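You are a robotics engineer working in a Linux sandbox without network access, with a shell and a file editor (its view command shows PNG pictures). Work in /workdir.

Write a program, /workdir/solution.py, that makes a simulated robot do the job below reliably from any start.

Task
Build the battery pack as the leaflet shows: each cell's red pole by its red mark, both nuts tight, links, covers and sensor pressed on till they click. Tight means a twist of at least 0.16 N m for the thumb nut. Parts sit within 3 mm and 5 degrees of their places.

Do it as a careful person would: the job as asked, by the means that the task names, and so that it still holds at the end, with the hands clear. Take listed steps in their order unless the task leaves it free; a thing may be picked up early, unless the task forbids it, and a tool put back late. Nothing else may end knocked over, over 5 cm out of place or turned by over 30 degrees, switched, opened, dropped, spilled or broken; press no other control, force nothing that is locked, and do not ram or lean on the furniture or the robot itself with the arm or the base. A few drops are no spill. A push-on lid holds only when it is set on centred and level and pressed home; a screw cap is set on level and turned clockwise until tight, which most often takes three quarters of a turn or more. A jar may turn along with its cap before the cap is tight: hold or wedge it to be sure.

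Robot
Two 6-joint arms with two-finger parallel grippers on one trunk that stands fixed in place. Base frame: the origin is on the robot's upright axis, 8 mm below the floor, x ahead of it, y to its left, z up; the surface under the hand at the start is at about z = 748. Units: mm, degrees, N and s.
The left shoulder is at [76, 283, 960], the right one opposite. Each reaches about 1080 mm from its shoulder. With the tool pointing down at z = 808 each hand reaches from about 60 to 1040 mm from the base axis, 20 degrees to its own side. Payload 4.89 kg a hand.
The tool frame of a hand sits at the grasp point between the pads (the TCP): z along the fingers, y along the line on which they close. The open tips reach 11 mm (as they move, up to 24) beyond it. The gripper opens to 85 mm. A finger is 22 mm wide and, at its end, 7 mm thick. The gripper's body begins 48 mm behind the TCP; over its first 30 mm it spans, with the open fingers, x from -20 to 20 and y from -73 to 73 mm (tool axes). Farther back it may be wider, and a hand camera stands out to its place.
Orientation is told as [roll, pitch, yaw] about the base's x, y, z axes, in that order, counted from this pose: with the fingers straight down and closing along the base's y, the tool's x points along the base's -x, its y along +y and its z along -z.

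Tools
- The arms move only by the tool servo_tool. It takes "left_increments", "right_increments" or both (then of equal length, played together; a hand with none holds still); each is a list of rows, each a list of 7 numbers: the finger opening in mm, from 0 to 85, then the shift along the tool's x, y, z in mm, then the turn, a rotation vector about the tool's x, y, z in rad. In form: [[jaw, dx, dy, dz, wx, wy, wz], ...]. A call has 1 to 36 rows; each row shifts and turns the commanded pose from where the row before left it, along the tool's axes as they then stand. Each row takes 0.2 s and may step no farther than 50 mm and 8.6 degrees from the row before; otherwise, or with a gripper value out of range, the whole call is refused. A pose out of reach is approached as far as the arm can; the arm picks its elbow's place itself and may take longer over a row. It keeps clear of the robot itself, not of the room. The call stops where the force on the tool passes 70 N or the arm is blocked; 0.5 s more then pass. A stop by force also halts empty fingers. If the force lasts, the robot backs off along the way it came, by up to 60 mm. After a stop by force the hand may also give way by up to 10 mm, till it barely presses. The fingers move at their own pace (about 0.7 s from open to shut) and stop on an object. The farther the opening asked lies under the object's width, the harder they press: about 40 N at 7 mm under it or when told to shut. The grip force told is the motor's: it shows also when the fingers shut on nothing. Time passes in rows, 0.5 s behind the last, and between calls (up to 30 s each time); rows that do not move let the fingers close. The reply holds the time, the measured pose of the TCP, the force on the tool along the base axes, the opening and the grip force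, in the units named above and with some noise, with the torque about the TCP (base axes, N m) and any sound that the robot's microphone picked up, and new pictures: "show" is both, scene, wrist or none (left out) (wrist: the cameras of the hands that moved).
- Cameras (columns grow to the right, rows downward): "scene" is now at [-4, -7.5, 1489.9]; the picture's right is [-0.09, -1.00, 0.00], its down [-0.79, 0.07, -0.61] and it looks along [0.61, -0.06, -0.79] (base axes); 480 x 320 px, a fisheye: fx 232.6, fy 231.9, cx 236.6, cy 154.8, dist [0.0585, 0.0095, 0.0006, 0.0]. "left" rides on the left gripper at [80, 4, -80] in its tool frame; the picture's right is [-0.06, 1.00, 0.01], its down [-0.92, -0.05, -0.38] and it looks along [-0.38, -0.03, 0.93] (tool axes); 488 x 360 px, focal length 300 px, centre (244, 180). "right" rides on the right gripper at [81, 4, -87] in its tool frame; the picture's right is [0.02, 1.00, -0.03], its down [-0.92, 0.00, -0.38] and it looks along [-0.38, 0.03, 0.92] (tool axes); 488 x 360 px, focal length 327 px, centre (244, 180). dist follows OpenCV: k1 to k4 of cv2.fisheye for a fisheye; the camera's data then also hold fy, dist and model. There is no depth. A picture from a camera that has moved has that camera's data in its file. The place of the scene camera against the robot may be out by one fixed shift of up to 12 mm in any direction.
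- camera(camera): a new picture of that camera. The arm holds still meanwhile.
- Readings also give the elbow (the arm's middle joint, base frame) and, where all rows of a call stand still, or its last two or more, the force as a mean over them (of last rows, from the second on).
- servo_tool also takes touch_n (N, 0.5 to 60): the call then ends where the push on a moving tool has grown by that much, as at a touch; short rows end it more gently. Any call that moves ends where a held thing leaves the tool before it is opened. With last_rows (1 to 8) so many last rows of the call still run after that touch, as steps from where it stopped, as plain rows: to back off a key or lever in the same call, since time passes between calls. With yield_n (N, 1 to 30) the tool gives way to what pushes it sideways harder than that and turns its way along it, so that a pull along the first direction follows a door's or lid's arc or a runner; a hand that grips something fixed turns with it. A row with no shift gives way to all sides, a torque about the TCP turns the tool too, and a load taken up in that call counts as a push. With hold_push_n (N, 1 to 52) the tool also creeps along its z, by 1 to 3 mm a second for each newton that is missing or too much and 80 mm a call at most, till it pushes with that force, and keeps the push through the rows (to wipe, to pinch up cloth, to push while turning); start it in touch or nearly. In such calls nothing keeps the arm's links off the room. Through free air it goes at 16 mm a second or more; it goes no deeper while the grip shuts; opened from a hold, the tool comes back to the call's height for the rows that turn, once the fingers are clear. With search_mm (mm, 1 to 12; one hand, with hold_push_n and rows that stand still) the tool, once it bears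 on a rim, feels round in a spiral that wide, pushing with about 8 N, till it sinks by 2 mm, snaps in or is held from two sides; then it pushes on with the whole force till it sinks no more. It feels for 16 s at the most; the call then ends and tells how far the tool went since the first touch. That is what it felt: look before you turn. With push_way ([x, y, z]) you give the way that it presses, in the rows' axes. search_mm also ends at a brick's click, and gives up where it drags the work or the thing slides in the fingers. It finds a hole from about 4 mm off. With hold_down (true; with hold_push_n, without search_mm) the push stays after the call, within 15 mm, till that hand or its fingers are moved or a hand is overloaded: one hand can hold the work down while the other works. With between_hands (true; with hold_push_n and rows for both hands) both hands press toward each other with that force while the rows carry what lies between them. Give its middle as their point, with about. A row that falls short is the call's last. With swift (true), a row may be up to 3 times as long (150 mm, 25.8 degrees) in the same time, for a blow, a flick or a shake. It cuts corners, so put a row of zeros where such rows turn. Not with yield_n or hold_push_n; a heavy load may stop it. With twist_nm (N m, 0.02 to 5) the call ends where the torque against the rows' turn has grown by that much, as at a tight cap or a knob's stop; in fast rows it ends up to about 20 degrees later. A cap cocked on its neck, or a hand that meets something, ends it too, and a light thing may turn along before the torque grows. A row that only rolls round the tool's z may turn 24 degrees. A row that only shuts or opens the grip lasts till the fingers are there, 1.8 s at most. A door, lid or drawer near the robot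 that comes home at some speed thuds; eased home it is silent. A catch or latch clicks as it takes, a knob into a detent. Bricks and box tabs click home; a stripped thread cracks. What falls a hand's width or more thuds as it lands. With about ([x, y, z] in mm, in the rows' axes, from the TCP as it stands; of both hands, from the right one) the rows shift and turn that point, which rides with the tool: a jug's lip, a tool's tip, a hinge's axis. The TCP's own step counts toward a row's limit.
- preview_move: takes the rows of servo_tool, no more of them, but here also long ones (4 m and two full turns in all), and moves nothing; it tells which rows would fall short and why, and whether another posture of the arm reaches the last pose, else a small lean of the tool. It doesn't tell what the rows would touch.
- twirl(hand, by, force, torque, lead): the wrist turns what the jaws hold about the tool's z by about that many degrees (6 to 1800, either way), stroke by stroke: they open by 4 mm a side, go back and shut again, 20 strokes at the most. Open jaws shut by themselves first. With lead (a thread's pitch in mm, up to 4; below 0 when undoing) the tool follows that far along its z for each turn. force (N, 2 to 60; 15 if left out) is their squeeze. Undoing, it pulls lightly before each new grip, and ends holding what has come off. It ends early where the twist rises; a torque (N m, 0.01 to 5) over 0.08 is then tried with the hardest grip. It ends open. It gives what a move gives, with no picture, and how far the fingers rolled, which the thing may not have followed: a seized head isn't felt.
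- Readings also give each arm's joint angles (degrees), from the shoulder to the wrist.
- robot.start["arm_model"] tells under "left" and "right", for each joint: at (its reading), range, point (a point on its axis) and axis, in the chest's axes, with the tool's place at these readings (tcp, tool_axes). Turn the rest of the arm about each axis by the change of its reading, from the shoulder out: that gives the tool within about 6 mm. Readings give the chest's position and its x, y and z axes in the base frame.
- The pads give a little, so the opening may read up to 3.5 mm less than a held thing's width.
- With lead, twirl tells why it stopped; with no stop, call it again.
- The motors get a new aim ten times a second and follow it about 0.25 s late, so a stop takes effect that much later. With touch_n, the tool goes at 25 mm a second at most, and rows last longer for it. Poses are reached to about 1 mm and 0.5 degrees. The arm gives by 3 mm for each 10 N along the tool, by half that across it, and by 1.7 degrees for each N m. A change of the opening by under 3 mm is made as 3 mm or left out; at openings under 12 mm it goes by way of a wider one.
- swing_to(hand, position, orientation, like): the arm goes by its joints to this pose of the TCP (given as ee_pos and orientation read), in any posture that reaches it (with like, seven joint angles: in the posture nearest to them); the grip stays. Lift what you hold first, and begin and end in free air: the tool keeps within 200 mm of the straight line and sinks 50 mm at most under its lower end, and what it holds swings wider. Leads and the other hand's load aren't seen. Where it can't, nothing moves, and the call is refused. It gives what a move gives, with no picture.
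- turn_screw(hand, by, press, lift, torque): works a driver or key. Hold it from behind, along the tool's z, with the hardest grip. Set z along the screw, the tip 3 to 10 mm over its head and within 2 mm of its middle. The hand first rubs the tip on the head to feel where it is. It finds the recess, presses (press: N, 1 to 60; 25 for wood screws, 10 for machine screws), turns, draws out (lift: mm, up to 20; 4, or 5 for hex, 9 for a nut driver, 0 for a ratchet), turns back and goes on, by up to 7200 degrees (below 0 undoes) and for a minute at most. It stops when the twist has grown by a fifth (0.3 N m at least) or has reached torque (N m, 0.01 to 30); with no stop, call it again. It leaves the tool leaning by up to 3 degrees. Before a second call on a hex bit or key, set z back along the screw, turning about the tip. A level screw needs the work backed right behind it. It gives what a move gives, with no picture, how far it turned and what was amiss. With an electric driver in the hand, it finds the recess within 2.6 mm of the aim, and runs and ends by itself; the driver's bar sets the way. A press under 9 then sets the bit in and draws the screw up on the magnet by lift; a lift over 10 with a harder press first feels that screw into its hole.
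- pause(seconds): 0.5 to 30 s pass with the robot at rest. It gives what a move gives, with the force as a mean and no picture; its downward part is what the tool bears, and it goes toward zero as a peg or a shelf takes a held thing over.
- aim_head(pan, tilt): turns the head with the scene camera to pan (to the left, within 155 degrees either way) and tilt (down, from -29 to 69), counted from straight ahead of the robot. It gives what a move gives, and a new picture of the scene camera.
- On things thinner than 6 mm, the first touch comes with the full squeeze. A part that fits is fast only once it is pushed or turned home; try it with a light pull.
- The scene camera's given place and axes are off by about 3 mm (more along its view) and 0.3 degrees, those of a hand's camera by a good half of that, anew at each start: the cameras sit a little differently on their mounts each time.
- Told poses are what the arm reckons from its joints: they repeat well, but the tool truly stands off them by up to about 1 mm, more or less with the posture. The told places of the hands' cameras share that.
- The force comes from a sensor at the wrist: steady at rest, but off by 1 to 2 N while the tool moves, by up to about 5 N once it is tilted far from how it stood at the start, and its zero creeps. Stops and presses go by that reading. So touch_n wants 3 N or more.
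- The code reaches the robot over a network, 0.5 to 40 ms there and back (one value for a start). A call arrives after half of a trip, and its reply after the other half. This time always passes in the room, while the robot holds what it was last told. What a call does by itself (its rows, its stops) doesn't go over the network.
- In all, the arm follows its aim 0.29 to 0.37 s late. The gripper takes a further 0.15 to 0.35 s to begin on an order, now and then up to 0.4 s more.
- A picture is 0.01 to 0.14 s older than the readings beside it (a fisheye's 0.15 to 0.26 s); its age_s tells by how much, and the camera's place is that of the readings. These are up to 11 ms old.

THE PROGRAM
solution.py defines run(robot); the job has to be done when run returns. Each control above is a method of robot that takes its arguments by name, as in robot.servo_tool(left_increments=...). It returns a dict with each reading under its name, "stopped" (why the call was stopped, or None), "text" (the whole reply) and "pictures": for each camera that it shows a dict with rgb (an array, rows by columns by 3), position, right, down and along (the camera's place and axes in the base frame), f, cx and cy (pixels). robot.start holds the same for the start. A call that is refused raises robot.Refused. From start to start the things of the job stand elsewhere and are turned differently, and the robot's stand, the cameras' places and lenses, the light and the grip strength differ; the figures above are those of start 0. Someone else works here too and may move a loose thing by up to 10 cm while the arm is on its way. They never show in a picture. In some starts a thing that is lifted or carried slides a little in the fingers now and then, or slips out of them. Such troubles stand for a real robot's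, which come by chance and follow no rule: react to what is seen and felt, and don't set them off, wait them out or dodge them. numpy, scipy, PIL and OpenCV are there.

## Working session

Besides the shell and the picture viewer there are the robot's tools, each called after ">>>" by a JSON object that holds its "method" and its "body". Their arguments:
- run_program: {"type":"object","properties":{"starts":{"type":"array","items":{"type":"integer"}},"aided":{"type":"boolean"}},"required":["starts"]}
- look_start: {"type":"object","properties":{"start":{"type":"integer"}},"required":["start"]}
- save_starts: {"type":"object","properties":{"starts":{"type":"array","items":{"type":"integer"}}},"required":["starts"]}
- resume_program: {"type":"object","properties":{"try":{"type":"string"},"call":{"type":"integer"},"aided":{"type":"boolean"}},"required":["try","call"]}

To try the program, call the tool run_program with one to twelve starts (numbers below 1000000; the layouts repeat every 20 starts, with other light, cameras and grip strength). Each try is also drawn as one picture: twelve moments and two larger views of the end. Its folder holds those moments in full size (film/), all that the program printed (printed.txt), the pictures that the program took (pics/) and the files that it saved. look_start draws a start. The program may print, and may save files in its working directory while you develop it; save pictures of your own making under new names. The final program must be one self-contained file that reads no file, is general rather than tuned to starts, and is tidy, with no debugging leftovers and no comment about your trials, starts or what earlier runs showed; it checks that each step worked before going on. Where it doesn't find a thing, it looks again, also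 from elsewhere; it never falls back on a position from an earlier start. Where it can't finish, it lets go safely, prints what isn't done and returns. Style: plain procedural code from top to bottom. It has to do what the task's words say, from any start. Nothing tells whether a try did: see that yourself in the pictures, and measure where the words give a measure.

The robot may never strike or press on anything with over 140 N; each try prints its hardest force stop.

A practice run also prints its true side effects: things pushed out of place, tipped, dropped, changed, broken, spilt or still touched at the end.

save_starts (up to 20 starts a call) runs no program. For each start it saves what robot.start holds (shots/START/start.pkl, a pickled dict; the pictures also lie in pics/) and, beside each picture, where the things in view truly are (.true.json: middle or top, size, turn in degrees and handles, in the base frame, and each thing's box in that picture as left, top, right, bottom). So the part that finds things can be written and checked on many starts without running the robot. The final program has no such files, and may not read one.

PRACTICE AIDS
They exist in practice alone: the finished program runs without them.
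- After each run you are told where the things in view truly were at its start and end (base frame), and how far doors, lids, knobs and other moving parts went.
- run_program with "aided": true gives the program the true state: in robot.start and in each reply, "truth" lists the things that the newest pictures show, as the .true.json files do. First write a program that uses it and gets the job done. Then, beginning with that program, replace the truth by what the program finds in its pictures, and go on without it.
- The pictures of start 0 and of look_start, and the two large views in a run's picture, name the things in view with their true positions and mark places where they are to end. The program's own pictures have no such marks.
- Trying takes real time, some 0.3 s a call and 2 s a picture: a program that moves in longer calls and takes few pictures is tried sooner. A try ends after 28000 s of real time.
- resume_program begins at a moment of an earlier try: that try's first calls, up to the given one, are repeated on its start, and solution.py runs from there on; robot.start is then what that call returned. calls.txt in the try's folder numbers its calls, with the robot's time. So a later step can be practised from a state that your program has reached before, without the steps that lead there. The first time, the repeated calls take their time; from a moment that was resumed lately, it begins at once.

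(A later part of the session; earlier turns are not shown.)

>>> {"method": "run_program", "body": {"starts": [12,13,14,15,16,17,18,19], "aided": true}}

```text
start 12: the program ran to its end; ended at 42 s after 10 calls; force stops 0; side effects: none; picture: runs/012_start12/film.png
truly, at the start (base frame, mm): prismatic cell middle [528.0, 127.0, 777.0], turned 93.0 degrees; prismatic cell middle [739.0, 138.0, 777.0], turned -29.0 degrees; prismatic cell middle [574.0, 210.0, 777.0], turned -152.0 degrees; prismatic cell middle [769.0, 381.0, 777.0], turned 72.0 degrees; heat barrier middle [817.0, 266.0, 767.0], turned -88.0 degrees; heat barrier middle [818.0, 221.0, 767.0], turned -88.0 degrees; heat barrier middle [820.0, 176.0, 767.0], turned -88.0 degrees; top frame middle [625.0, -285.0, 734.0], turned -63.0 degrees; thumb nut middle [938.0, -337.0, 738.0], turned 104.0 degrees; thumb nut middle [880.0, -223.0, 738.0], turned 105.0 degrees; cell link middle [913.0, -177.0, 738.0], turned 67.0 degrees; cell link middle [888.0, -304.0, 738.0], turned 79.0 degrees; cell link middle [817.0, -175.0, 738.0], turned 141.0 degrees; pole cover middle [882.0, -350.0, 739.0], turned 164.0 degrees; pole cover middle [738.0, -246.0, 741.0], turned -65.0 degrees; temperature sensor middle [806.0, -96.0, 737.0], turned -70.0 degrees
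truly, at the end (base frame, mm): prismatic cell middle [528.0, 127.0, 777.0], turned 93.0 degrees; prismatic cell middle [739.0, 138.0, 777.0], turned -29.0 degrees; prismatic cell middle [574.0, 210.0, 777.0], turned -152.0 degrees; prismatic cell middle [769.0, 381.0, 777.0], turned 72.0 degrees; heat barrier middle [817.0, 266.0, 767.0], turned -88.0 degrees; heat barrier middle [818.0, 221.0, 767.0], turned -88.0 degrees; heat barrier middle [820.0, 176.0, 767.0], turned -88.0 degrees; top frame middle [625.0, -285.0, 734.0], turned -63.0 degrees; thumb nut middle [938.0, -337.0, 738.0], turned 104.0 degrees; thumb nut middle [880.0, -223.0, 738.0], turned 105.0 degrees; cell link middle [913.0, -177.0, 738.0], turned 67.0 degrees; cell link middle [888.0, -304.0, 738.0], turned 79.0 degrees; cell link middle [817.0, -175.0, 738.0], turned 141.0 degrees; pole cover middle [882.0, -350.0, 739.0], turned 164.0 degrees; pole cover middle [738.0, -246.0, 741.0], turned -65.0 degrees; temperature sensor middle [806.0, -96.0, 737.0], turned -70.0 degrees

start 13: the program ran to its end; ended at 39 s after 10 calls; force stops 0; side effects: none; picture: runs/012_start13/film.png
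truly, at the start (base frame, mm): prismatic cell middle [641.0, 166.0, 780.0], turned -21.0 degrees; prismatic cell middle [855.0, 46.0, 780.0], turned 101.0 degrees; prismatic cell middle [615.0, 288.0, 780.0], turned -102.0 degrees; prismatic cell middle [666.0, 349.0, 780.0], turned 7.0 degrees; heat barrier middle [800.0, 290.0, 771.0], turned -92.0 degrees; heat barrier middle [799.0, 245.0, 771.0], turned -92.0 degrees; heat barrier middle [797.0, 200.0, 771.0], turned -92.0 degrees; top frame middle [576.0, -227.0, 738.0], turned -95.0 degrees; thumb nut middle [690.0, -191.0, 742.0], turned 113.0 degrees; thumb nut middle [795.0, -315.0, 742.0], turned -93.0 degrees; cell link middle [838.0, -213.0, 742.0], turned -42.0 degrees; cell link middle [790.0, -223.0, 742.0], turned -94.0 degrees; cell link middle [650.0, -474.0, 742.0], turned -29.0 degrees; pole cover middle [723.0, -298.0, 743.0], turned -86.0 degrees; pole cover middle [682.0, -411.0, 743.0], turned -105.0 degrees; temperature sensor middle [829.0, -32.0, 741.0], turned -137.0 degrees
truly, at the end (base frame, mm): prismatic cell middle [641.0, 166.0, 780.0], turned -21.0 degrees; prismatic cell middle [855.0, 46.0, 780.0], turned 101.0 degrees; prismatic cell middle [615.0, 288.0, 780.0], turned -102.0 degrees; prismatic cell middle [666.0, 349.0, 780.0], turned 7.0 degrees; heat barrier middle [800.0, 290.0, 771.0], turned -92.0 degrees; heat barrier middle [799.0, 245.0, 771.0], turned -92.0 degrees; heat barrier middle [797.0, 200.0, 771.0], turned -92.0 degrees; top frame middle [576.0, -227.0, 738.0], turned -95.0 degrees; thumb nut middle [690.0, -191.0, 742.0], turned 113.0 degrees; thumb nut middle [795.0, -315.0, 742.0], turned -93.0 degrees; cell link middle [838.0, -213.0, 742.0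], turned -42.0 degrees; cell link middle [790.0, -223.0, 742.0], turned -94.0 degrees; cell link middle [650.0, -474.0, 742.0], turned -29.0 degrees; pole cover middle [723.0, -298.0, 743.0], turned -86.0 degrees; pole cover middle [682.0, -411.0, 743.0], turned -105.0 degrees; temperature sensor middle [829.0, -32.0, 741.0], turned -137.0 degrees
off right 360 2 [2. 0.] 70 [23.3, 1.3, 0.0, 69.0, 68.0, 88.5, 24.9] []

start 14: the program ran to its end; ended at 41 s after 10 calls; force stops 0; side effects: none; picture: runs/012_start14/film.png
truly, at the start (base frame, mm): prismatic cell middle [489.0, -64.0, 790.0], turned -49.0 degrees; prismatic cell middle [560.0, 42.0, 790.0], turned 173.0 degrees; prismatic cell middle [538.0, 197.0, 790.0], turned 110.0 degrees; prismatic cell middle [471.0, 242.0, 790.0], turned -161.0 degrees; heat barrier middle [766.0, 172.0, 780.0], turned -97.0 degrees; heat barrier middle [761.0, 131.0, 780.0], turned -97.0 degrees; heat barrier middle [756.0, 89.0, 780.0], turned -97.0 degrees; top frame middle [515.0, -360.0, 759.0], turned -135.0 degrees; thumb nut middle [747.0, -303.0, 754.0], turned 98.0 degrees; thumb nut middle [712.0, -393.0, 754.0], turned -108.0 degrees; cell link middle [686.0, -187.0, 755.0], turned -115.0 degrees; cell link middle [652.0, -420.0, 753.0], turned -115.0 degrees; cell link middle [572.0, -565.0, 753.0], turned -176.0 degrees; pole cover middle [672.0, -483.0, 754.0], turned -90.0 degrees; pole cover middle [654.0, -559.0, 754.0], turned 77.0 degrees; temperature sensor middle [705.0, -248.0, 752.0], turned -125.0 degrees
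truly, at the end (base frame, mm): prismatic cell middle [489.0, -64.0, 790.0], turned -49.0 degrees; prismatic cell middle [560.0, 42.0, 790.0], turned 173.0 degrees; prismatic cell middle [538.0, 197.0, 790.0], turned 110.0 degrees; prismatic cell middle [471.0, 242.0, 790.0], turned -161.0 degrees; heat barrier middle [766.0, 172.0, 780.0], turned -97.0 degrees; heat barrier middle [761.0, 131.0, 780.0], turned -97.0 degrees; heat barrier middle [756.0, 89.0, 780.0], turned -97.0 degrees; top frame middle [515.0, -360.0, 759.0], turned -135.0 degrees; thumb nut middle [747.0, -303.0, 754.0], turned 98.0 degrees; thumb nut middle [712.0, -393.0, 754.0], turned -108.0 degrees; cell link middle [686.0, -187.0, 755.0], turned -115.0 degrees; cell link middle [652.0, -420.0, 753.0], turned -115.0 degrees; cell link middle [572.0, -565.0, 753.0], turned -176.0 degrees; pole cover middle [672.0, -483.0, 754.0], turned -90.0 degrees; pole cover middle [654.0, -559.0, 754.0], turned 77.0 degrees; temperature sensor middle [705.0, -248.0, 752.0], turned -125.0 degrees
off left 800 2 [9. 1.] 24 [-5.2, 39.8, 0.0, 37.3, 73.0, 91.1, 71.0] ['the left forearm leant on something, up to 60 N', 'hardest press of base, trunk or arm so far: 60 N']
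stopped in row 2 (left hand): the arm was blocked; the commanded pose is now the measured one
off left 570 2 [229.  16.] 59 [-5.1, 38.6, 0.0, 38.9, 73.6, 91.1, 70.7] ['the left forearm leant on something, up to 59 N', 'hardest press of base, trunk or arm so far: 60 N', 'stops so far: 1', 'stopped in row 2 (left hand): the arm was blocked; the commanded pose is now the measured one']
off right 570 2 [213. 119.] 24 [23.1, 48.9, 0.0, 28.9, 80.1, 113.5, -90.2] ['the left forearm leant on something, up to 59 N', 'hardest press of base, trunk or arm so far: 60 N', 'stops so far: 1', 'stopped in row 2 (left hand): the arm was blocked; the commanded pose is now the measured one']
off left 570 1 [3. 0.] 47 [0.9, 12.9, 0.0, 59.3, 72.4, 78.1, -44.1] ['the left forearm leant on something, up to 14 N', 'hardest press of base, trunk or arm so far: 60 N', 'stops so far: 1']
off left 570 0 [2. 0.] 28 [17.1, 30.9, 0.0, 33.7, 56.3, 93.3, 19.3] ['hardest press of base, trunk or arm so far: 60 N', 'stops so far: 1']
off right 570 0 [2. 1.] 126 [-6.4, 8.3, 0.0, 65.7, 76.0, 90.9, 43.2] ['hardest press of base, trunk or arm so far: 60 N', 'stops so far: 1']
off left 360 0 [2. 0.] 51 [21.4, -1.4, 0.0, 71.5, 67.5, 88.9, 37.6] ['hardest press of base, trunk or arm so far: 60 N', 'stops so far: 1']
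off right 360 0 [2. 0.] 19 [-11.2, -20.7, 0.0, 87.3, 72.2, 89.4, 38.2] ['hardest press of base, trunk or arm so far: 60 N', 'stops so far: 1']
off left 360 1 [2. 0.] 63 [2.4, -15.1, 0.0, 82.7, 71.9, 80.3, -41.7] ['hardest press of base, trunk or arm so far: 60 N', 'stops so far: 1']
off right 360 1 [2. 0.] 20 [3.5, -16.8, 0.0, 83.9, 73.4, 79.1, -51.3] ['hardest press of base, trunk or arm so far: 60 N', 'stops so far: 1']
off left 360 2 [2. 0.] 37 [-10.1, -18.3, 0.0, 85.0, 67.8, 91.2, 36.1] ['hardest press of base, trunk or arm so far: 60 N', 'stops so far: 1']
off right 360 2 [2. 0.] 59 [23.7, -0.2, 0.0, 70.3, 69.2, 90.8, 28.9] ['hardest press of base, trunk or arm so far: 60 N', 'stops so far: 1']

start 15: the program ran to its end; ended at 39 s after 10 calls; force stops 0; side effects: none; picture: runs/012_start15/film.png
truly, at the start (base frame, mm): prismatic cell middle [671.0, 59.0, 785.0], turned -50.0 degrees; prismatic cell middle [438.0, 61.0, 785.0], turned 127.0 degrees; prismatic cell middle [495.0, 166.0, 785.0], turned -175.0 degrees; prismatic cell middle [519.0, 295.0, 785.0], turned 57.0 degrees; heat barrier middle [779.0, 180.0, 775.0], turned -96.0 degrees; heat barrier middle [774.0, 135.0, 775.0], turned -96.0 degrees; heat barrier middle [770.0, 91.0, 775.0], turned -96.0 degrees; top frame middle [498.0, -285.0, 742.0], turned -101.0 degrees; thumb nut middle [794.0, -333.0, 747.0], turned 72.0 degrees; thumb nut middle [723.0, -255.0, 747.0], turned -117.0 degrees; cell link middle [736.0, -339.0, 746.0], turned 89.0 degrees; cell link middle [770.0, -409.0, 746.0], turned -16.0 degrees; cell link middle [582.0, -508.0, 746.0], turned -179.0 degrees; pole cover middle [595.0, -285.0, 747.0], turned -116.0 degrees; pole cover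 middle [693.0, -599.0, 747.0], turned 70.0 degrees; temperature sensor middle [711.0, -168.0, 745.0], turned -22.0 degrees
truly, at the end (base frame, mm): prismatic cell middle [671.0, 59.0, 785.0], turned -50.0 degrees; prismatic cell middle [438.0, 61.0, 785.0], turned 127.0 degrees; prismatic cell middle [495.0, 166.0, 785.0], turned -175.0 degrees; prismatic cell middle [519.0, 295.0, 785.0], turned 57.0 degrees; heat barrier middle [779.0, 180.0, 775.0], turned -96.0 degrees; heat barrier middle [774.0, 135.0, 775.0], turned -96.0 degrees; heat barrier middle [770.0, 91.0, 775.0], turned -96.0 degrees; top frame middle [498.0, -285.0, 742.0], turned -101.0 degrees; thumb nut middle [794.0, -333.0, 747.0], turned 72.0 degrees; thumb nut middle [723.0, -255.0, 747.0], turned -117.0 degrees; cell link middle [736.0, -339.0, 746.0], turned 89.0 degrees; cell link middle [770.0, -409.0, 746.0], turned -16.0 degrees; cell link middle [582.0, -508.0, 746.0], turned -179.0 degrees; pole cover middle [595.0, -285.0, 747.0], turned -116.0 degrees; pole cover middle [693.0, -599.0, 747.0], turned 70.0 degrees; temperature sensor middle [711.0, -168.0, 745.0], turned -22.0 degrees

start 16: the program ran to its end; ended at 42 s after 10 calls; force stops 0; side effects: none; picture: runs/012_start16/film.png
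truly, at the start (base frame, mm): prismatic cell middle [468.0, 224.0, 792.0], turned -69.0 degrees; prismatic cell middle [495.0, 345.0, 792.0], turned 163.0 degrees; prismatic cell middle [599.0, 320.0, 792.0], turned -107.0 degrees; prismatic cell middle [547.0, 437.0, 792.0], turned 126.0 degrees; heat barrier middle [708.0, 389.0, 783.0], turned -86.0 degrees; heat barrier middle [711.0, 345.0, 783.0], turned -86.0 degrees; heat barrier middle [714.0, 300.0, 783.0], turned -86.0 degrees; top frame middle [543.0, -158.0, 750.0], turned -93.0 degrees; thumb nut middle [706.0, -15.0, 754.0], turned -90.0 degrees; thumb nut middle [626.0, -85.0, 754.0], turned 10.0 degrees; cell link middle [800.0, -73.0, 754.0], turned -87.0 degrees; cell link middle [814.0, -189.0, 754.0], turned -171.0 degrees; cell link middle [816.0, -321.0, 754.0], turned -122.0 degrees; pole cover middle [779.0, -231.0, 757.0], turned -53.0 degrees; pole cover middle [696.0, -231.0, 755.0], turned 18.0 degrees; temperature sensor middle [688.0, -100.0, 753.0], turned -111.0 degrees
truly, at the end (base frame, mm): prismatic cell middle [468.0, 224.0, 792.0], turned -69.0 degrees; prismatic cell middle [495.0, 345.0, 792.0], turned 163.0 degrees; prismatic cell middle [599.0, 320.0, 792.0], turned -107.0 degrees; prismatic cell middle [547.0, 437.0, 792.0], turned 126.0 degrees; heat barrier middle [708.0, 389.0, 783.0], turned -86.0 degrees; heat barrier middle [711.0, 345.0, 783.0], turned -86.0 degrees; heat barrier middle [714.0, 300.0, 783.0], turned -86.0 degrees; top frame middle [543.0, -158.0, 750.0], turned -93.0 degrees; thumb nut middle [706.0, -15.0, 754.0], turned -90.0 degrees; thumb nut middle [626.0, -85.0, 754.0], turned 10.0 degrees; cell link middle [800.0, -73.0, 754.0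], turned -87.0 degrees; cell link middle [814.0, -189.0, 754.0], turned -171.0 degrees; cell link middle [816.0, -321.0, 754.0], turned -122.0 degrees; pole cover middle [779.0, -231.0, 757.0], turned -53.0 degrees; pole cover middle [696.0, -231.0, 755.0], turned 18.0 degrees; temperature sensor middle [688.0, -100.0, 753.0], turned -111.0 degrees

start 17: the program ran to its end; ended at 39 s after 10 calls; force stops 0; side effects: none; picture: runs/012_start17/film.png
truly, at the start (base frame, mm): prismatic cell middle [657.0, 24.0, 791.0], turned 105.0 degrees; prismatic cell middle [483.0, 193.0, 791.0], turned -71.0 degrees; prismatic cell middle [534.0, 278.0, 791.0], turned 107.0 degrees; prismatic cell middle [517.0, 404.0, 791.0], turned -12.0 degrees; heat barrier middle [666.0, 293.0, 782.0], turned -91.0 degrees; heat barrier middle [666.0, 249.0, 782.0], turned -91.0 degrees; heat barrier middle [665.0, 206.0, 782.0], turned -91.0 degrees; top frame middle [441.0, -190.0, 750.0], turned -88.0 degrees; thumb nut middle [634.0, -68.0, 754.0], turned 74.0 degrees; thumb nut middle [628.0, -226.0, 754.0], turned 89.0 degrees; cell link middle [763.0, -91.0, 754.0], turned 27.0 degrees; cell link middle [766.0, -172.0, 755.0], turned -64.0 degrees; cell link middle [683.0, -382.0, 754.0], turned -91.0 degrees; pole cover middle [674.0, -297.0, 755.0], turned 31.0 degrees; pole cover middle [787.0, -324.0, 755.0], turned 38.0 degrees; temperature sensor middle [590.0, -170.0, 753.0], turned -167.0 degrees
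truly, at the end (base frame, mm): prismatic cell middle [657.0, 24.0, 791.0], turned 105.0 degrees; prismatic cell middle [483.0, 193.0, 791.0], turned -71.0 degrees; prismatic cell middle [534.0, 278.0, 791.0], turned 107.0 degrees; prismatic cell middle [517.0, 404.0, 791.0], turned -12.0 degrees; heat barrier middle [666.0, 293.0, 782.0], turned -91.0 degrees; heat barrier middle [666.0, 249.0, 782.0], turned -91.0 degrees; heat barrier middle [665.0, 206.0, 782.0], turned -91.0 degrees; top frame middle [441.0, -190.0, 750.0], turned -88.0 degrees; thumb nut middle [634.0, -68.0, 754.0], turned 74.0 degrees; thumb nut middle [628.0, -226.0, 754.0], turned 89.0 degrees; cell link middle [763.0, -91.0, 754.0], turned 27.0 degrees; cell link middle [766.0, -172.0, 755.0], turned -64.0 degrees; cell link middle [683.0, -382.0, 754.0], turned -91.0 degrees; pole cover middle [674.0, -297.0, 755.0], turned 31.0 degrees; pole cover middle [787.0, -324.0, 755.0], turned 38.0 degrees; temperature sensor middle [590.0, -170.0, 753.0], turned -167.0 degrees

start 18: the program ran to its end; ended at 41 s after 10 calls; force stops 0; side effects: none; picture: runs/012_start18/film.png
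truly, at the start (base frame, mm): prismatic cell middle [427.0, 132.0, 795.0], turned -102.0 degrees; prismatic cell middle [502.0, 217.0, 795.0], turned 99.0 degrees; prismatic cell middle [537.0, 287.0, 795.0], turned -165.0 degrees; prismatic cell middle [550.0, 405.0, 795.0], turned -166.0 degrees; heat barrier middle [647.0, 318.0, 785.0], turned -90.0 degrees; heat barrier middle [647.0, 273.0, 785.0], turned -90.0 degrees; heat barrier middle [647.0, 229.0, 785.0], turned -90.0 degrees; top frame middle [449.0, -232.0, 753.0], turned -114.0 degrees; thumb nut middle [625.0, -155.0, 757.0], turned 39.0 degrees; thumb nut middle [593.0, -218.0, 757.0], turned -156.0 degrees; cell link middle [691.0, -168.0, 757.0], turned -60.0 degrees; cell link middle [703.0, -243.0, 757.0], turned -83.0 degrees; cell link middle [696.0, -345.0, 757.0], turned 147.0 degrees; pole cover middle [613.0, -309.0, 758.0], turned -175.0 degrees; pole cover middle [715.0, -413.0, 758.0], turned -102.0 degrees; temperature sensor middle [738.0, 49.0, 755.0], turned 178.0 degrees
truly, at the end (base frame, mm): prismatic cell middle [427.0, 132.0, 795.0], turned -102.0 degrees; prismatic cell middle [502.0, 217.0, 795.0], turned 99.0 degrees; prismatic cell middle [537.0, 287.0, 795.0], turned -165.0 degrees; prismatic cell middle [550.0, 405.0, 795.0], turned -166.0 degrees; heat barrier middle [647.0, 318.0, 785.0], turned -90.0 degrees; heat barrier middle [647.0, 273.0, 785.0], turned -90.0 degrees; heat barrier middle [647.0, 229.0, 785.0], turned -90.0 degrees; top frame middle [449.0, -232.0, 753.0], turned -114.0 degrees; thumb nut middle [625.0, -155.0, 757.0], turned 39.0 degrees; thumb nut middle [593.0, -218.0, 757.0], turned -156.0 degrees; cell link middle [691.0, -168.0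, 757.0], turned -60.0 degrees; cell link middle [703.0, -243.0, 757.0], turned -83.0 degrees; cell link middle [696.0, -345.0, 757.0], turned 147.0 degrees; pole cover middle [613.0, -309.0, 758.0], turned -175.0 degrees; pole cover middle [715.0, -413.0, 758.0], turned -102.0 degrees; temperature sensor middle [738.0, 49.0, 755.0], turned 178.0 degrees

start 19: the program ran to its end; ended at 32 s after 10 calls; force stops 0; side effects: none; picture: runs/012_start19/film.png
truly, at the start (base frame, mm): prismatic cell middle [495.0, 183.0, 780.0], turned -77.0 degrees; prismatic cell middle [565.0, 261.0, 780.0], turned 137.0 degrees; prismatic cell middle [334.0, 169.0, 780.0], turned -114.0 degrees; prismatic cell middle [567.0, 343.0, 780.0], turned -71.0 degrees; heat barrier middle [679.0, 223.0, 770.0], turned -93.0 degrees; heat barrier middle [677.0, 180.0, 770.0], turned -93.0 degrees; heat barrier middle [674.0, 137.0, 770.0], turned -93.0 degrees; top frame middle [419.0, -314.0, 739.0], turned -83.0 degrees; thumb nut middle [745.0, -220.0, 743.0], turned 18.0 degrees; thumb nut middle [602.0, -458.0, 743.0], turned -50.0 degrees; cell link middle [739.0, -86.0, 742.0], turned 87.0 degrees; cell link middle [622.0, -229.0, 742.0], turned -166.0 degrees; cell link middle [683.0, -458.0, 742.0], turned -89.0 degrees; pole cover middle [682.0, -215.0, 743.0], turned 43.0 degrees; pole cover middle [686.0, -377.0, 743.0], turned 170.0 degrees; temperature sensor middle [673.0, -85.0, 741.0], turned 74.0 degrees
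truly, at the end (base frame, mm): prismatic cell middle [495.0, 183.0, 780.0], turned -77.0 degrees; prismatic cell middle [565.0, 261.0, 780.0], turned 137.0 degrees; prismatic cell middle [334.0, 169.0, 780.0], turned -114.0 degrees; prismatic cell middle [567.0, 343.0, 780.0], turned -71.0 degrees; heat barrier middle [679.0, 223.0, 770.0], turned -93.0 degrees; heat barrier middle [677.0, 180.0, 770.0], turned -93.0 degrees; heat barrier middle [674.0, 137.0, 770.0], turned -93.0 degrees; top frame middle [419.0, -314.0, 739.0], turned -83.0 degrees; thumb nut middle [745.0, -220.0, 743.0], turned 18.0 degrees; thumb nut middle [602.0, -458.0, 743.0], turned -50.0 degrees; cell link middle [739.0, -86.0, 742.0], turned 87.0 degrees; cell link middle [622.0, -229.0, 742.0], turned -166.0 degrees; cell link middle [683.0, -458.0, 742.0], turned -89.0 degrees; pole cover middle [682.0, -215.0, 743.0], turned 43.0 degrees; pole cover middle [686.0, -377.0, 743.0], turned 170.0 degrees; temperature sensor middle [673.0, -85.0, 741.0], turned 74.0 degrees
stopped in row 11 (left hand): the arm was blocked (forearm on something outside); the commanded pose is now the measured one
off left 800 1 [48. 11.] 48 [-8.5, 30.4, 0.0, 66.0, 97.2, 47.8, 88.3] ['the left forearm leant on something, up to 60 N', 'hardest press of base, trunk or arm so far: 59 N', 'stops so far: 1', 'stopped in row 11 (left hand): the arm was blocked (forearm on something outside); the commanded pose is now the measured one']
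off right 800 1 [99. 89.] 23 [-2.3, 42.2, 0.0, 31.9, 72.0, 84.1, -0.8] ['the left forearm leant on something, up to 60 N', 'hardest press of base, trunk or arm so far: 59 N', 'stops so far: 1', 'stopped in row 11 (left hand): the arm was blocked (forearm on something outside); the commanded pose is now the measured one']
off right 570 2 [2. 0.] 53 [13.5, 25.2, 0.0, 43.7, 65.1, 83.4, 31.0] ['hardest press of base, trunk or arm so far: 59 N', 'stops so far: 1']
off right 360 1 [2. 0.] 54 [5.1, -15.5, 0.0, 82.2, 70.7, 79.7, -52.4] ['hardest press of base, trunk or arm so far: 59 N', 'stops so far: 1']
off right 360 2 [2. 0.] 67 [23.6, 1.1, 0.0, 68.8, 67.9, 88.5, 26.5] ['hardest press of base, trunk or arm so far: 59 N', 'stops so far: 1']
```

```bash
cd /workdir && ls
```

```text
dev_survey.py
geo.py
lib0.py
m1.pkl
m1.py
meas.py
mont.py
pics
runs
sheet.py
shots
solution.py
src
start0
tr.py
v
vs.py
```

```bash
cd /workdir && cat src/10_motion.py src/20_view.py dev_survey.py
```

```text
"""Builds the battery pack: barriers, cells, top frame, nuts, links, sensor and covers.

Lengths are in mm and angles in degrees. A pose is a 4 x 4 matrix in the base frame.
"""
import cv2
import numpy as np
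from scipy import ndimage
from scipy.spatial.transform import Rotation

HANDS = ("left", "right")
UP = np.array([0.0, 0.0, 1.0])
DOWNWARD = np.diag([-1.0, 1.0, -1.0, 1.0])
STATE = {}


class Trouble(Exception):
    """A step did not work out; the text says what was seen or felt."""


# ---------------------------------------------------------------- poses

def shift(x=0.0, y=0.0, z=0.0):
    pose = np.eye(4)
    pose[:3, 3] = x, y, z
    return pose


def spin(x=0.0, y=0.0, z=0.0):
    """The turn by a rotation vector."""
    pose = np.eye(4)
    pose[:3, :3] = cv2.Rodrigues(np.radians([x, y, z]))[0]
    return pose


def inverse(pose):
    result = np.eye(4)
    result[:3, :3] = pose[:3, :3].T
    result[:3, 3] = -pose[:3, :3].T @ pose[:3, 3]
    return result


def apply(pose, points):
    return np.asarray(points, float) @ pose[:3, :3].T + pose[:3, 3]


def turn_of(pose):
    return Rotation.from_matrix(pose[:3, :3]).as_rotvec(degrees=True)


def unit(vectors):
    vectors = np.asarray(vectors, float)
    return vectors / np.maximum(np.linalg.norm(vectors, axis=-1, keepdims=True), 1e-9)


def heading(vector):
    return float(np.degrees(np.arctan2(vector[1], vector[0])))


def angle_between(first, second):
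    return float(np.degrees(np.arccos(np.clip(unit(first) @ unit(second), -1, 1))))


def apart(first, second):
    """Distance and angle between two poses."""
    step = inverse(first) @ second
    return float(np.linalg.norm(step[:3, 3])), float(np.linalg.norm(turn_of(step)))


def raised(pose, height):
    return shift(z=height) @ pose


def moved_to(pose, position):
    result = pose.copy()
    result[:3, 3] = position
    return result


# ---------------------------------------------------------------- the arms

def arm_dimensions(start, hand):
    model = start["arm_model"][hand]
    points, across = np.array(model["point"]), np.array(model["axis"][1])
    flat = points - np.outer(points @ across, across)
    return {"base": points[0] + start["chest position"],
            "upper": np.linalg.norm(flat[3] - flat[0]),
            "fore": np.linalg.norm(flat[4] - flat[3]),
            "side": (points[6] - points[0]) @ across,
            "wrist": abs((points[6] - points[5]) @ model["axis"][5]),
            "tool": abs((model["tcp"] - points[5]) @ model["axis"][6])}


def posture(hand, pose):
    """Where elbow and wrist stand for a tool pose, and the slack left before a joint's limit."""
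    arm = STATE[hand]["arm"]
    along = pose[:3, 2]
    head = pose[:3, 3] - arm["tool"] * along
    out = head - arm["base"]
    azimuth = np.arctan2(out[1], out[0]) - np.arcsin(np.clip(arm["side"] / np.hypot(*out[:2]), -1, 1))
    ahead = np.array([np.cos(azimuth), np.sin(azimuth), 0.0])
    across = np.array([-ahead[1], ahead[0], 0.0])
    link = unit(np.cross(along, across))
    knuckle = head - arm["wrist"] * link
    wrist = knuckle - arm["side"] * across
    far, high = (wrist - arm["base"]) @ ahead, wrist[2] - arm["base"][2]
    span = np.hypot(far, high)
    bend = (span ** 2 + arm["upper"] ** 2 - arm["fore"] ** 2) / (2 * span * arm["upper"])
    rise = np.arctan2(high, far) + np.arccos(np.clip(bend, -1, 1))
    elbow = arm["base"] + arm["upper"] * (np.cos(rise) * ahead + np.sin(rise) * UP)
    roll = float(np.degrees(np.arctan2(link @ pose[:3, 1], -link @ pose[:3, 0])))
    slack = min(arm["upper"] + arm["fore"] - 5 - span, far - 190, 4 * (164 - abs(roll)),
                4 * (62 - abs(angle_between(along, across) - 90)))
    return {"joints": np.array([elbow, wrist, knuckle, head]), "roll": roll, "slack": slack}


def with_roll(hand, pose, roll):
    return pose @ spin(z=roll - posture(hand, pose)["roll"])


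def tip_reach(opening):
    """How far the finger tips stand beyond the grasp point."""
    return float(np.interp(opening, [0, 6, 15, 25, 35, 45, 55, 70, 85],
                           [23.7, 24.0, 24.0, 23.6, 22.8, 21.5, 19.6, 16.0, 10.7]))


def note(reply):
    """Keeps the readings and pictures of a reply."""
    for hand in HANDS:
        side = STATE[hand]
        if hand + "_ee_pos" in reply:
            pose = shift(*reply[hand + "_ee_pos"])
            pose[:3, :3] = Rotation.from_euler("xyz", reply[hand + "_orientation"], degrees=True).as_matrix()
            side["pose"] = pose @ DOWNWARD
            side["opening"] = reply[hand + "_grip_width"]
            side["force"] = np.array(reply[hand + "_ft_force"])
        if hand in reply.get("pictures", {}):
            side["view"] = make_view(hand, reply["pictures"][hand])
    return reply


def play(paths, **options):
    """Leads each hand through its list of poses and keeps track of the commanded pose."""
    count = max(len(path) for path in paths.values())
    show = options.pop("show", None)
    for first in range(0, count, 36):
        rows = {}
        for hand, path in paths.items():
            side = STATE[hand]
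            rows[hand + "_increments"] = []
            for index in range(first, min(first + 36, count)):
                goal = path[min(index, len(path) - 1)]
                step = inverse(side["aim"]) @ goal
                row = np.round(np.r_[side["jaw"], step[:3, 3], np.radians(turn_of(step))], 7)
                rows[hand + "_increments"].append(row.tolist())
                side["aim"] = goal
        if show and first + 36 >= count:
            options["show"] = show
        reply = note(STATE["robot"].servo_tool(**rows, **options))
        if reply["stopped"]:
            break
    for hand in paths:
        side = STATE[hand]
        distance, angle = apart(side["aim"], side["pose"])
        if reply["stopped"] or "hold_push_n" in options or distance > 3 or angle > 2:
            side["aim"] = side["pose"]
    return reply


def straight(start, goal, pace=40.0):
    """Poses along a straight line, at most pace mm apart."""
    distance, angle = apart(start, goal)
    count = int(max(1, np.ceil(distance / pace), np.ceil(angle / 8)))
    turn = turn_of(inverse(start) @ goal)
    return [moved_to(start @ spin(*turn * share), start[:3, 3] + share * (goal[:3, 3] - start[:3, 3]))
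            for share in np.arange(1, count + 1) / count]


def sweep(hand, start, goal, pace=40.0):
    """Like straight, but the wrist turns the way round that its last joint allows."""
    first, last = posture(hand, start)["roll"], posture(hand, goal)["roll"]
    lean = unit(np.cross(start[:3, 2], goal[:3, 2])) * angle_between(start[:3, 2], goal[:3, 2])
    distance = np.linalg.norm(goal[:3, 3] - start[:3, 3])
    count = int(max(1, np.ceil(distance / pace), np.ceil(np.hypot(last - first, np.linalg.norm(lean)) / 7)))
    path = [start]
    for share in np.arange(1, count + 1) / count:
        pose = moved_to(spin(*lean * share) @ start, start[:3, 3] + share * (goal[:3, 3] - start[:3, 3]))
        path += straight(path[-1], with_roll(hand, pose, first + share * (last - first)), pace + 1)
    return path[1:]


# ---------------------------------------------------------------- pictures

def make_view(hand, picture):
    """A hand camera's picture with what is needed to measure in it."""
    told = shift(*picture["position"])
    told[:3, :3] = np.array([picture["right"], picture["down"], picture["along"]]).T
    return {"hand": hand, "rgb": np.asarray(picture["rgb"]), "told": told, "f": picture["f"],
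            "centre": np.array([picture["cx"] - 0.5, picture["cy"] - 0.5]),
            "tool": STATE[hand]["pose"], "opening": STATE[hand]["opening"]}


import pickle
def begin(robot):
    STATE['robot']=robot
    for h in HANDS: STATE[h]={'arm':arm_dimensions(robot.start,h),'jaw':85}
    note(robot.start)
    for h in HANDS:
        STATE[h]['aim']=STATE[h]['pose'];STATE[h]['mount']=inverse(STATE[h]['pose'])@STATE[h]['view']['told']
V=[]
def eye_pose(h,eye,T):
    a=unit(np.subtract(T,eye));best=None
    for roll in range(0,360,15):
        c=shift(*eye)@spin(*unit(np.cross(-UP,a))*angle_between(-UP,a))@DOWNWARD@spin(z=roll)@spin(x=-6)
        g=c@inverse(STATE[h]['mount']);g[:3,:3]=Rotation.from_matrix(g[:3,:3]).as_matrix();p=posture(h,g)
        cost=10*max(0,15-p['slack'])+.5*angle_between(g[:3,2],-UP)+.1*abs(p['roll']-posture(h,STATE[h]['aim'])['roll'])
        if best is None or cost<best[0]:best=(cost,g,p['slack'])
    return best[1],best[2]
def run(robot):
    begin(robot)
    T={}
    def keep(r):
        if r['stopped']:print(r['stopped'])
        for t in r['truth']:
            if not any(u['name']==t['name'] and np.linalg.norm(np.subtract(u['centre'],t['centre']))<8 for u in T.values()): T[len(T)]=t
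    for h in HANDS: V.append(dict(STATE[h]['view'],tag='start'))
    play({h:straight(STATE[h]['aim'],raised(STATE[h]['aim'],1130-STATE[h]['aim'][2,3])) for h in HANDS})
    side=[(100,130),(290,0),(290,440)]
    for k,(x,z,ax) in enumerate(((800,1210,830),(570,1330,700),(360,1360,540))):
        for i in (range(3) if k%2==0 else range(2,-1,-1)):
            P={}
            for h,sg,(y,ay) in(('left',1,side[i]),('right',-1,side[2-i])):
                g,s=eye_pose(h,[x,sg*y,z],[ax,sg*ay,800])
                P[h]=sweep(h,STATE[h]['aim'],g)+[g]*3
                if s<0: print('slack',h,x,y,s)
            r=play(P,show='wrist');keep(r)
            for h in HANDS:
                V.append(dict(STATE[h]['view'],tag='survey'))
                if apart(P[h][-1],STATE[h]['pose'])[0]>1.5: print('off',h,x,i,np.round(apart(P[h][-1],STATE[h]['pose'])),min(round(posture(h,g)['slack']) for g in P[h]),r[h+'_joint angles'],[l for l in r['text'].split('\n') if not l.startswith(('left_','right_','chest','head','time')) and 'allow' not in l])
    pickle.dump((V,list(T.values()),{k:v for k,v in robot.start.items() if k!='truth'}),open('survey.pkl','wb'))
```

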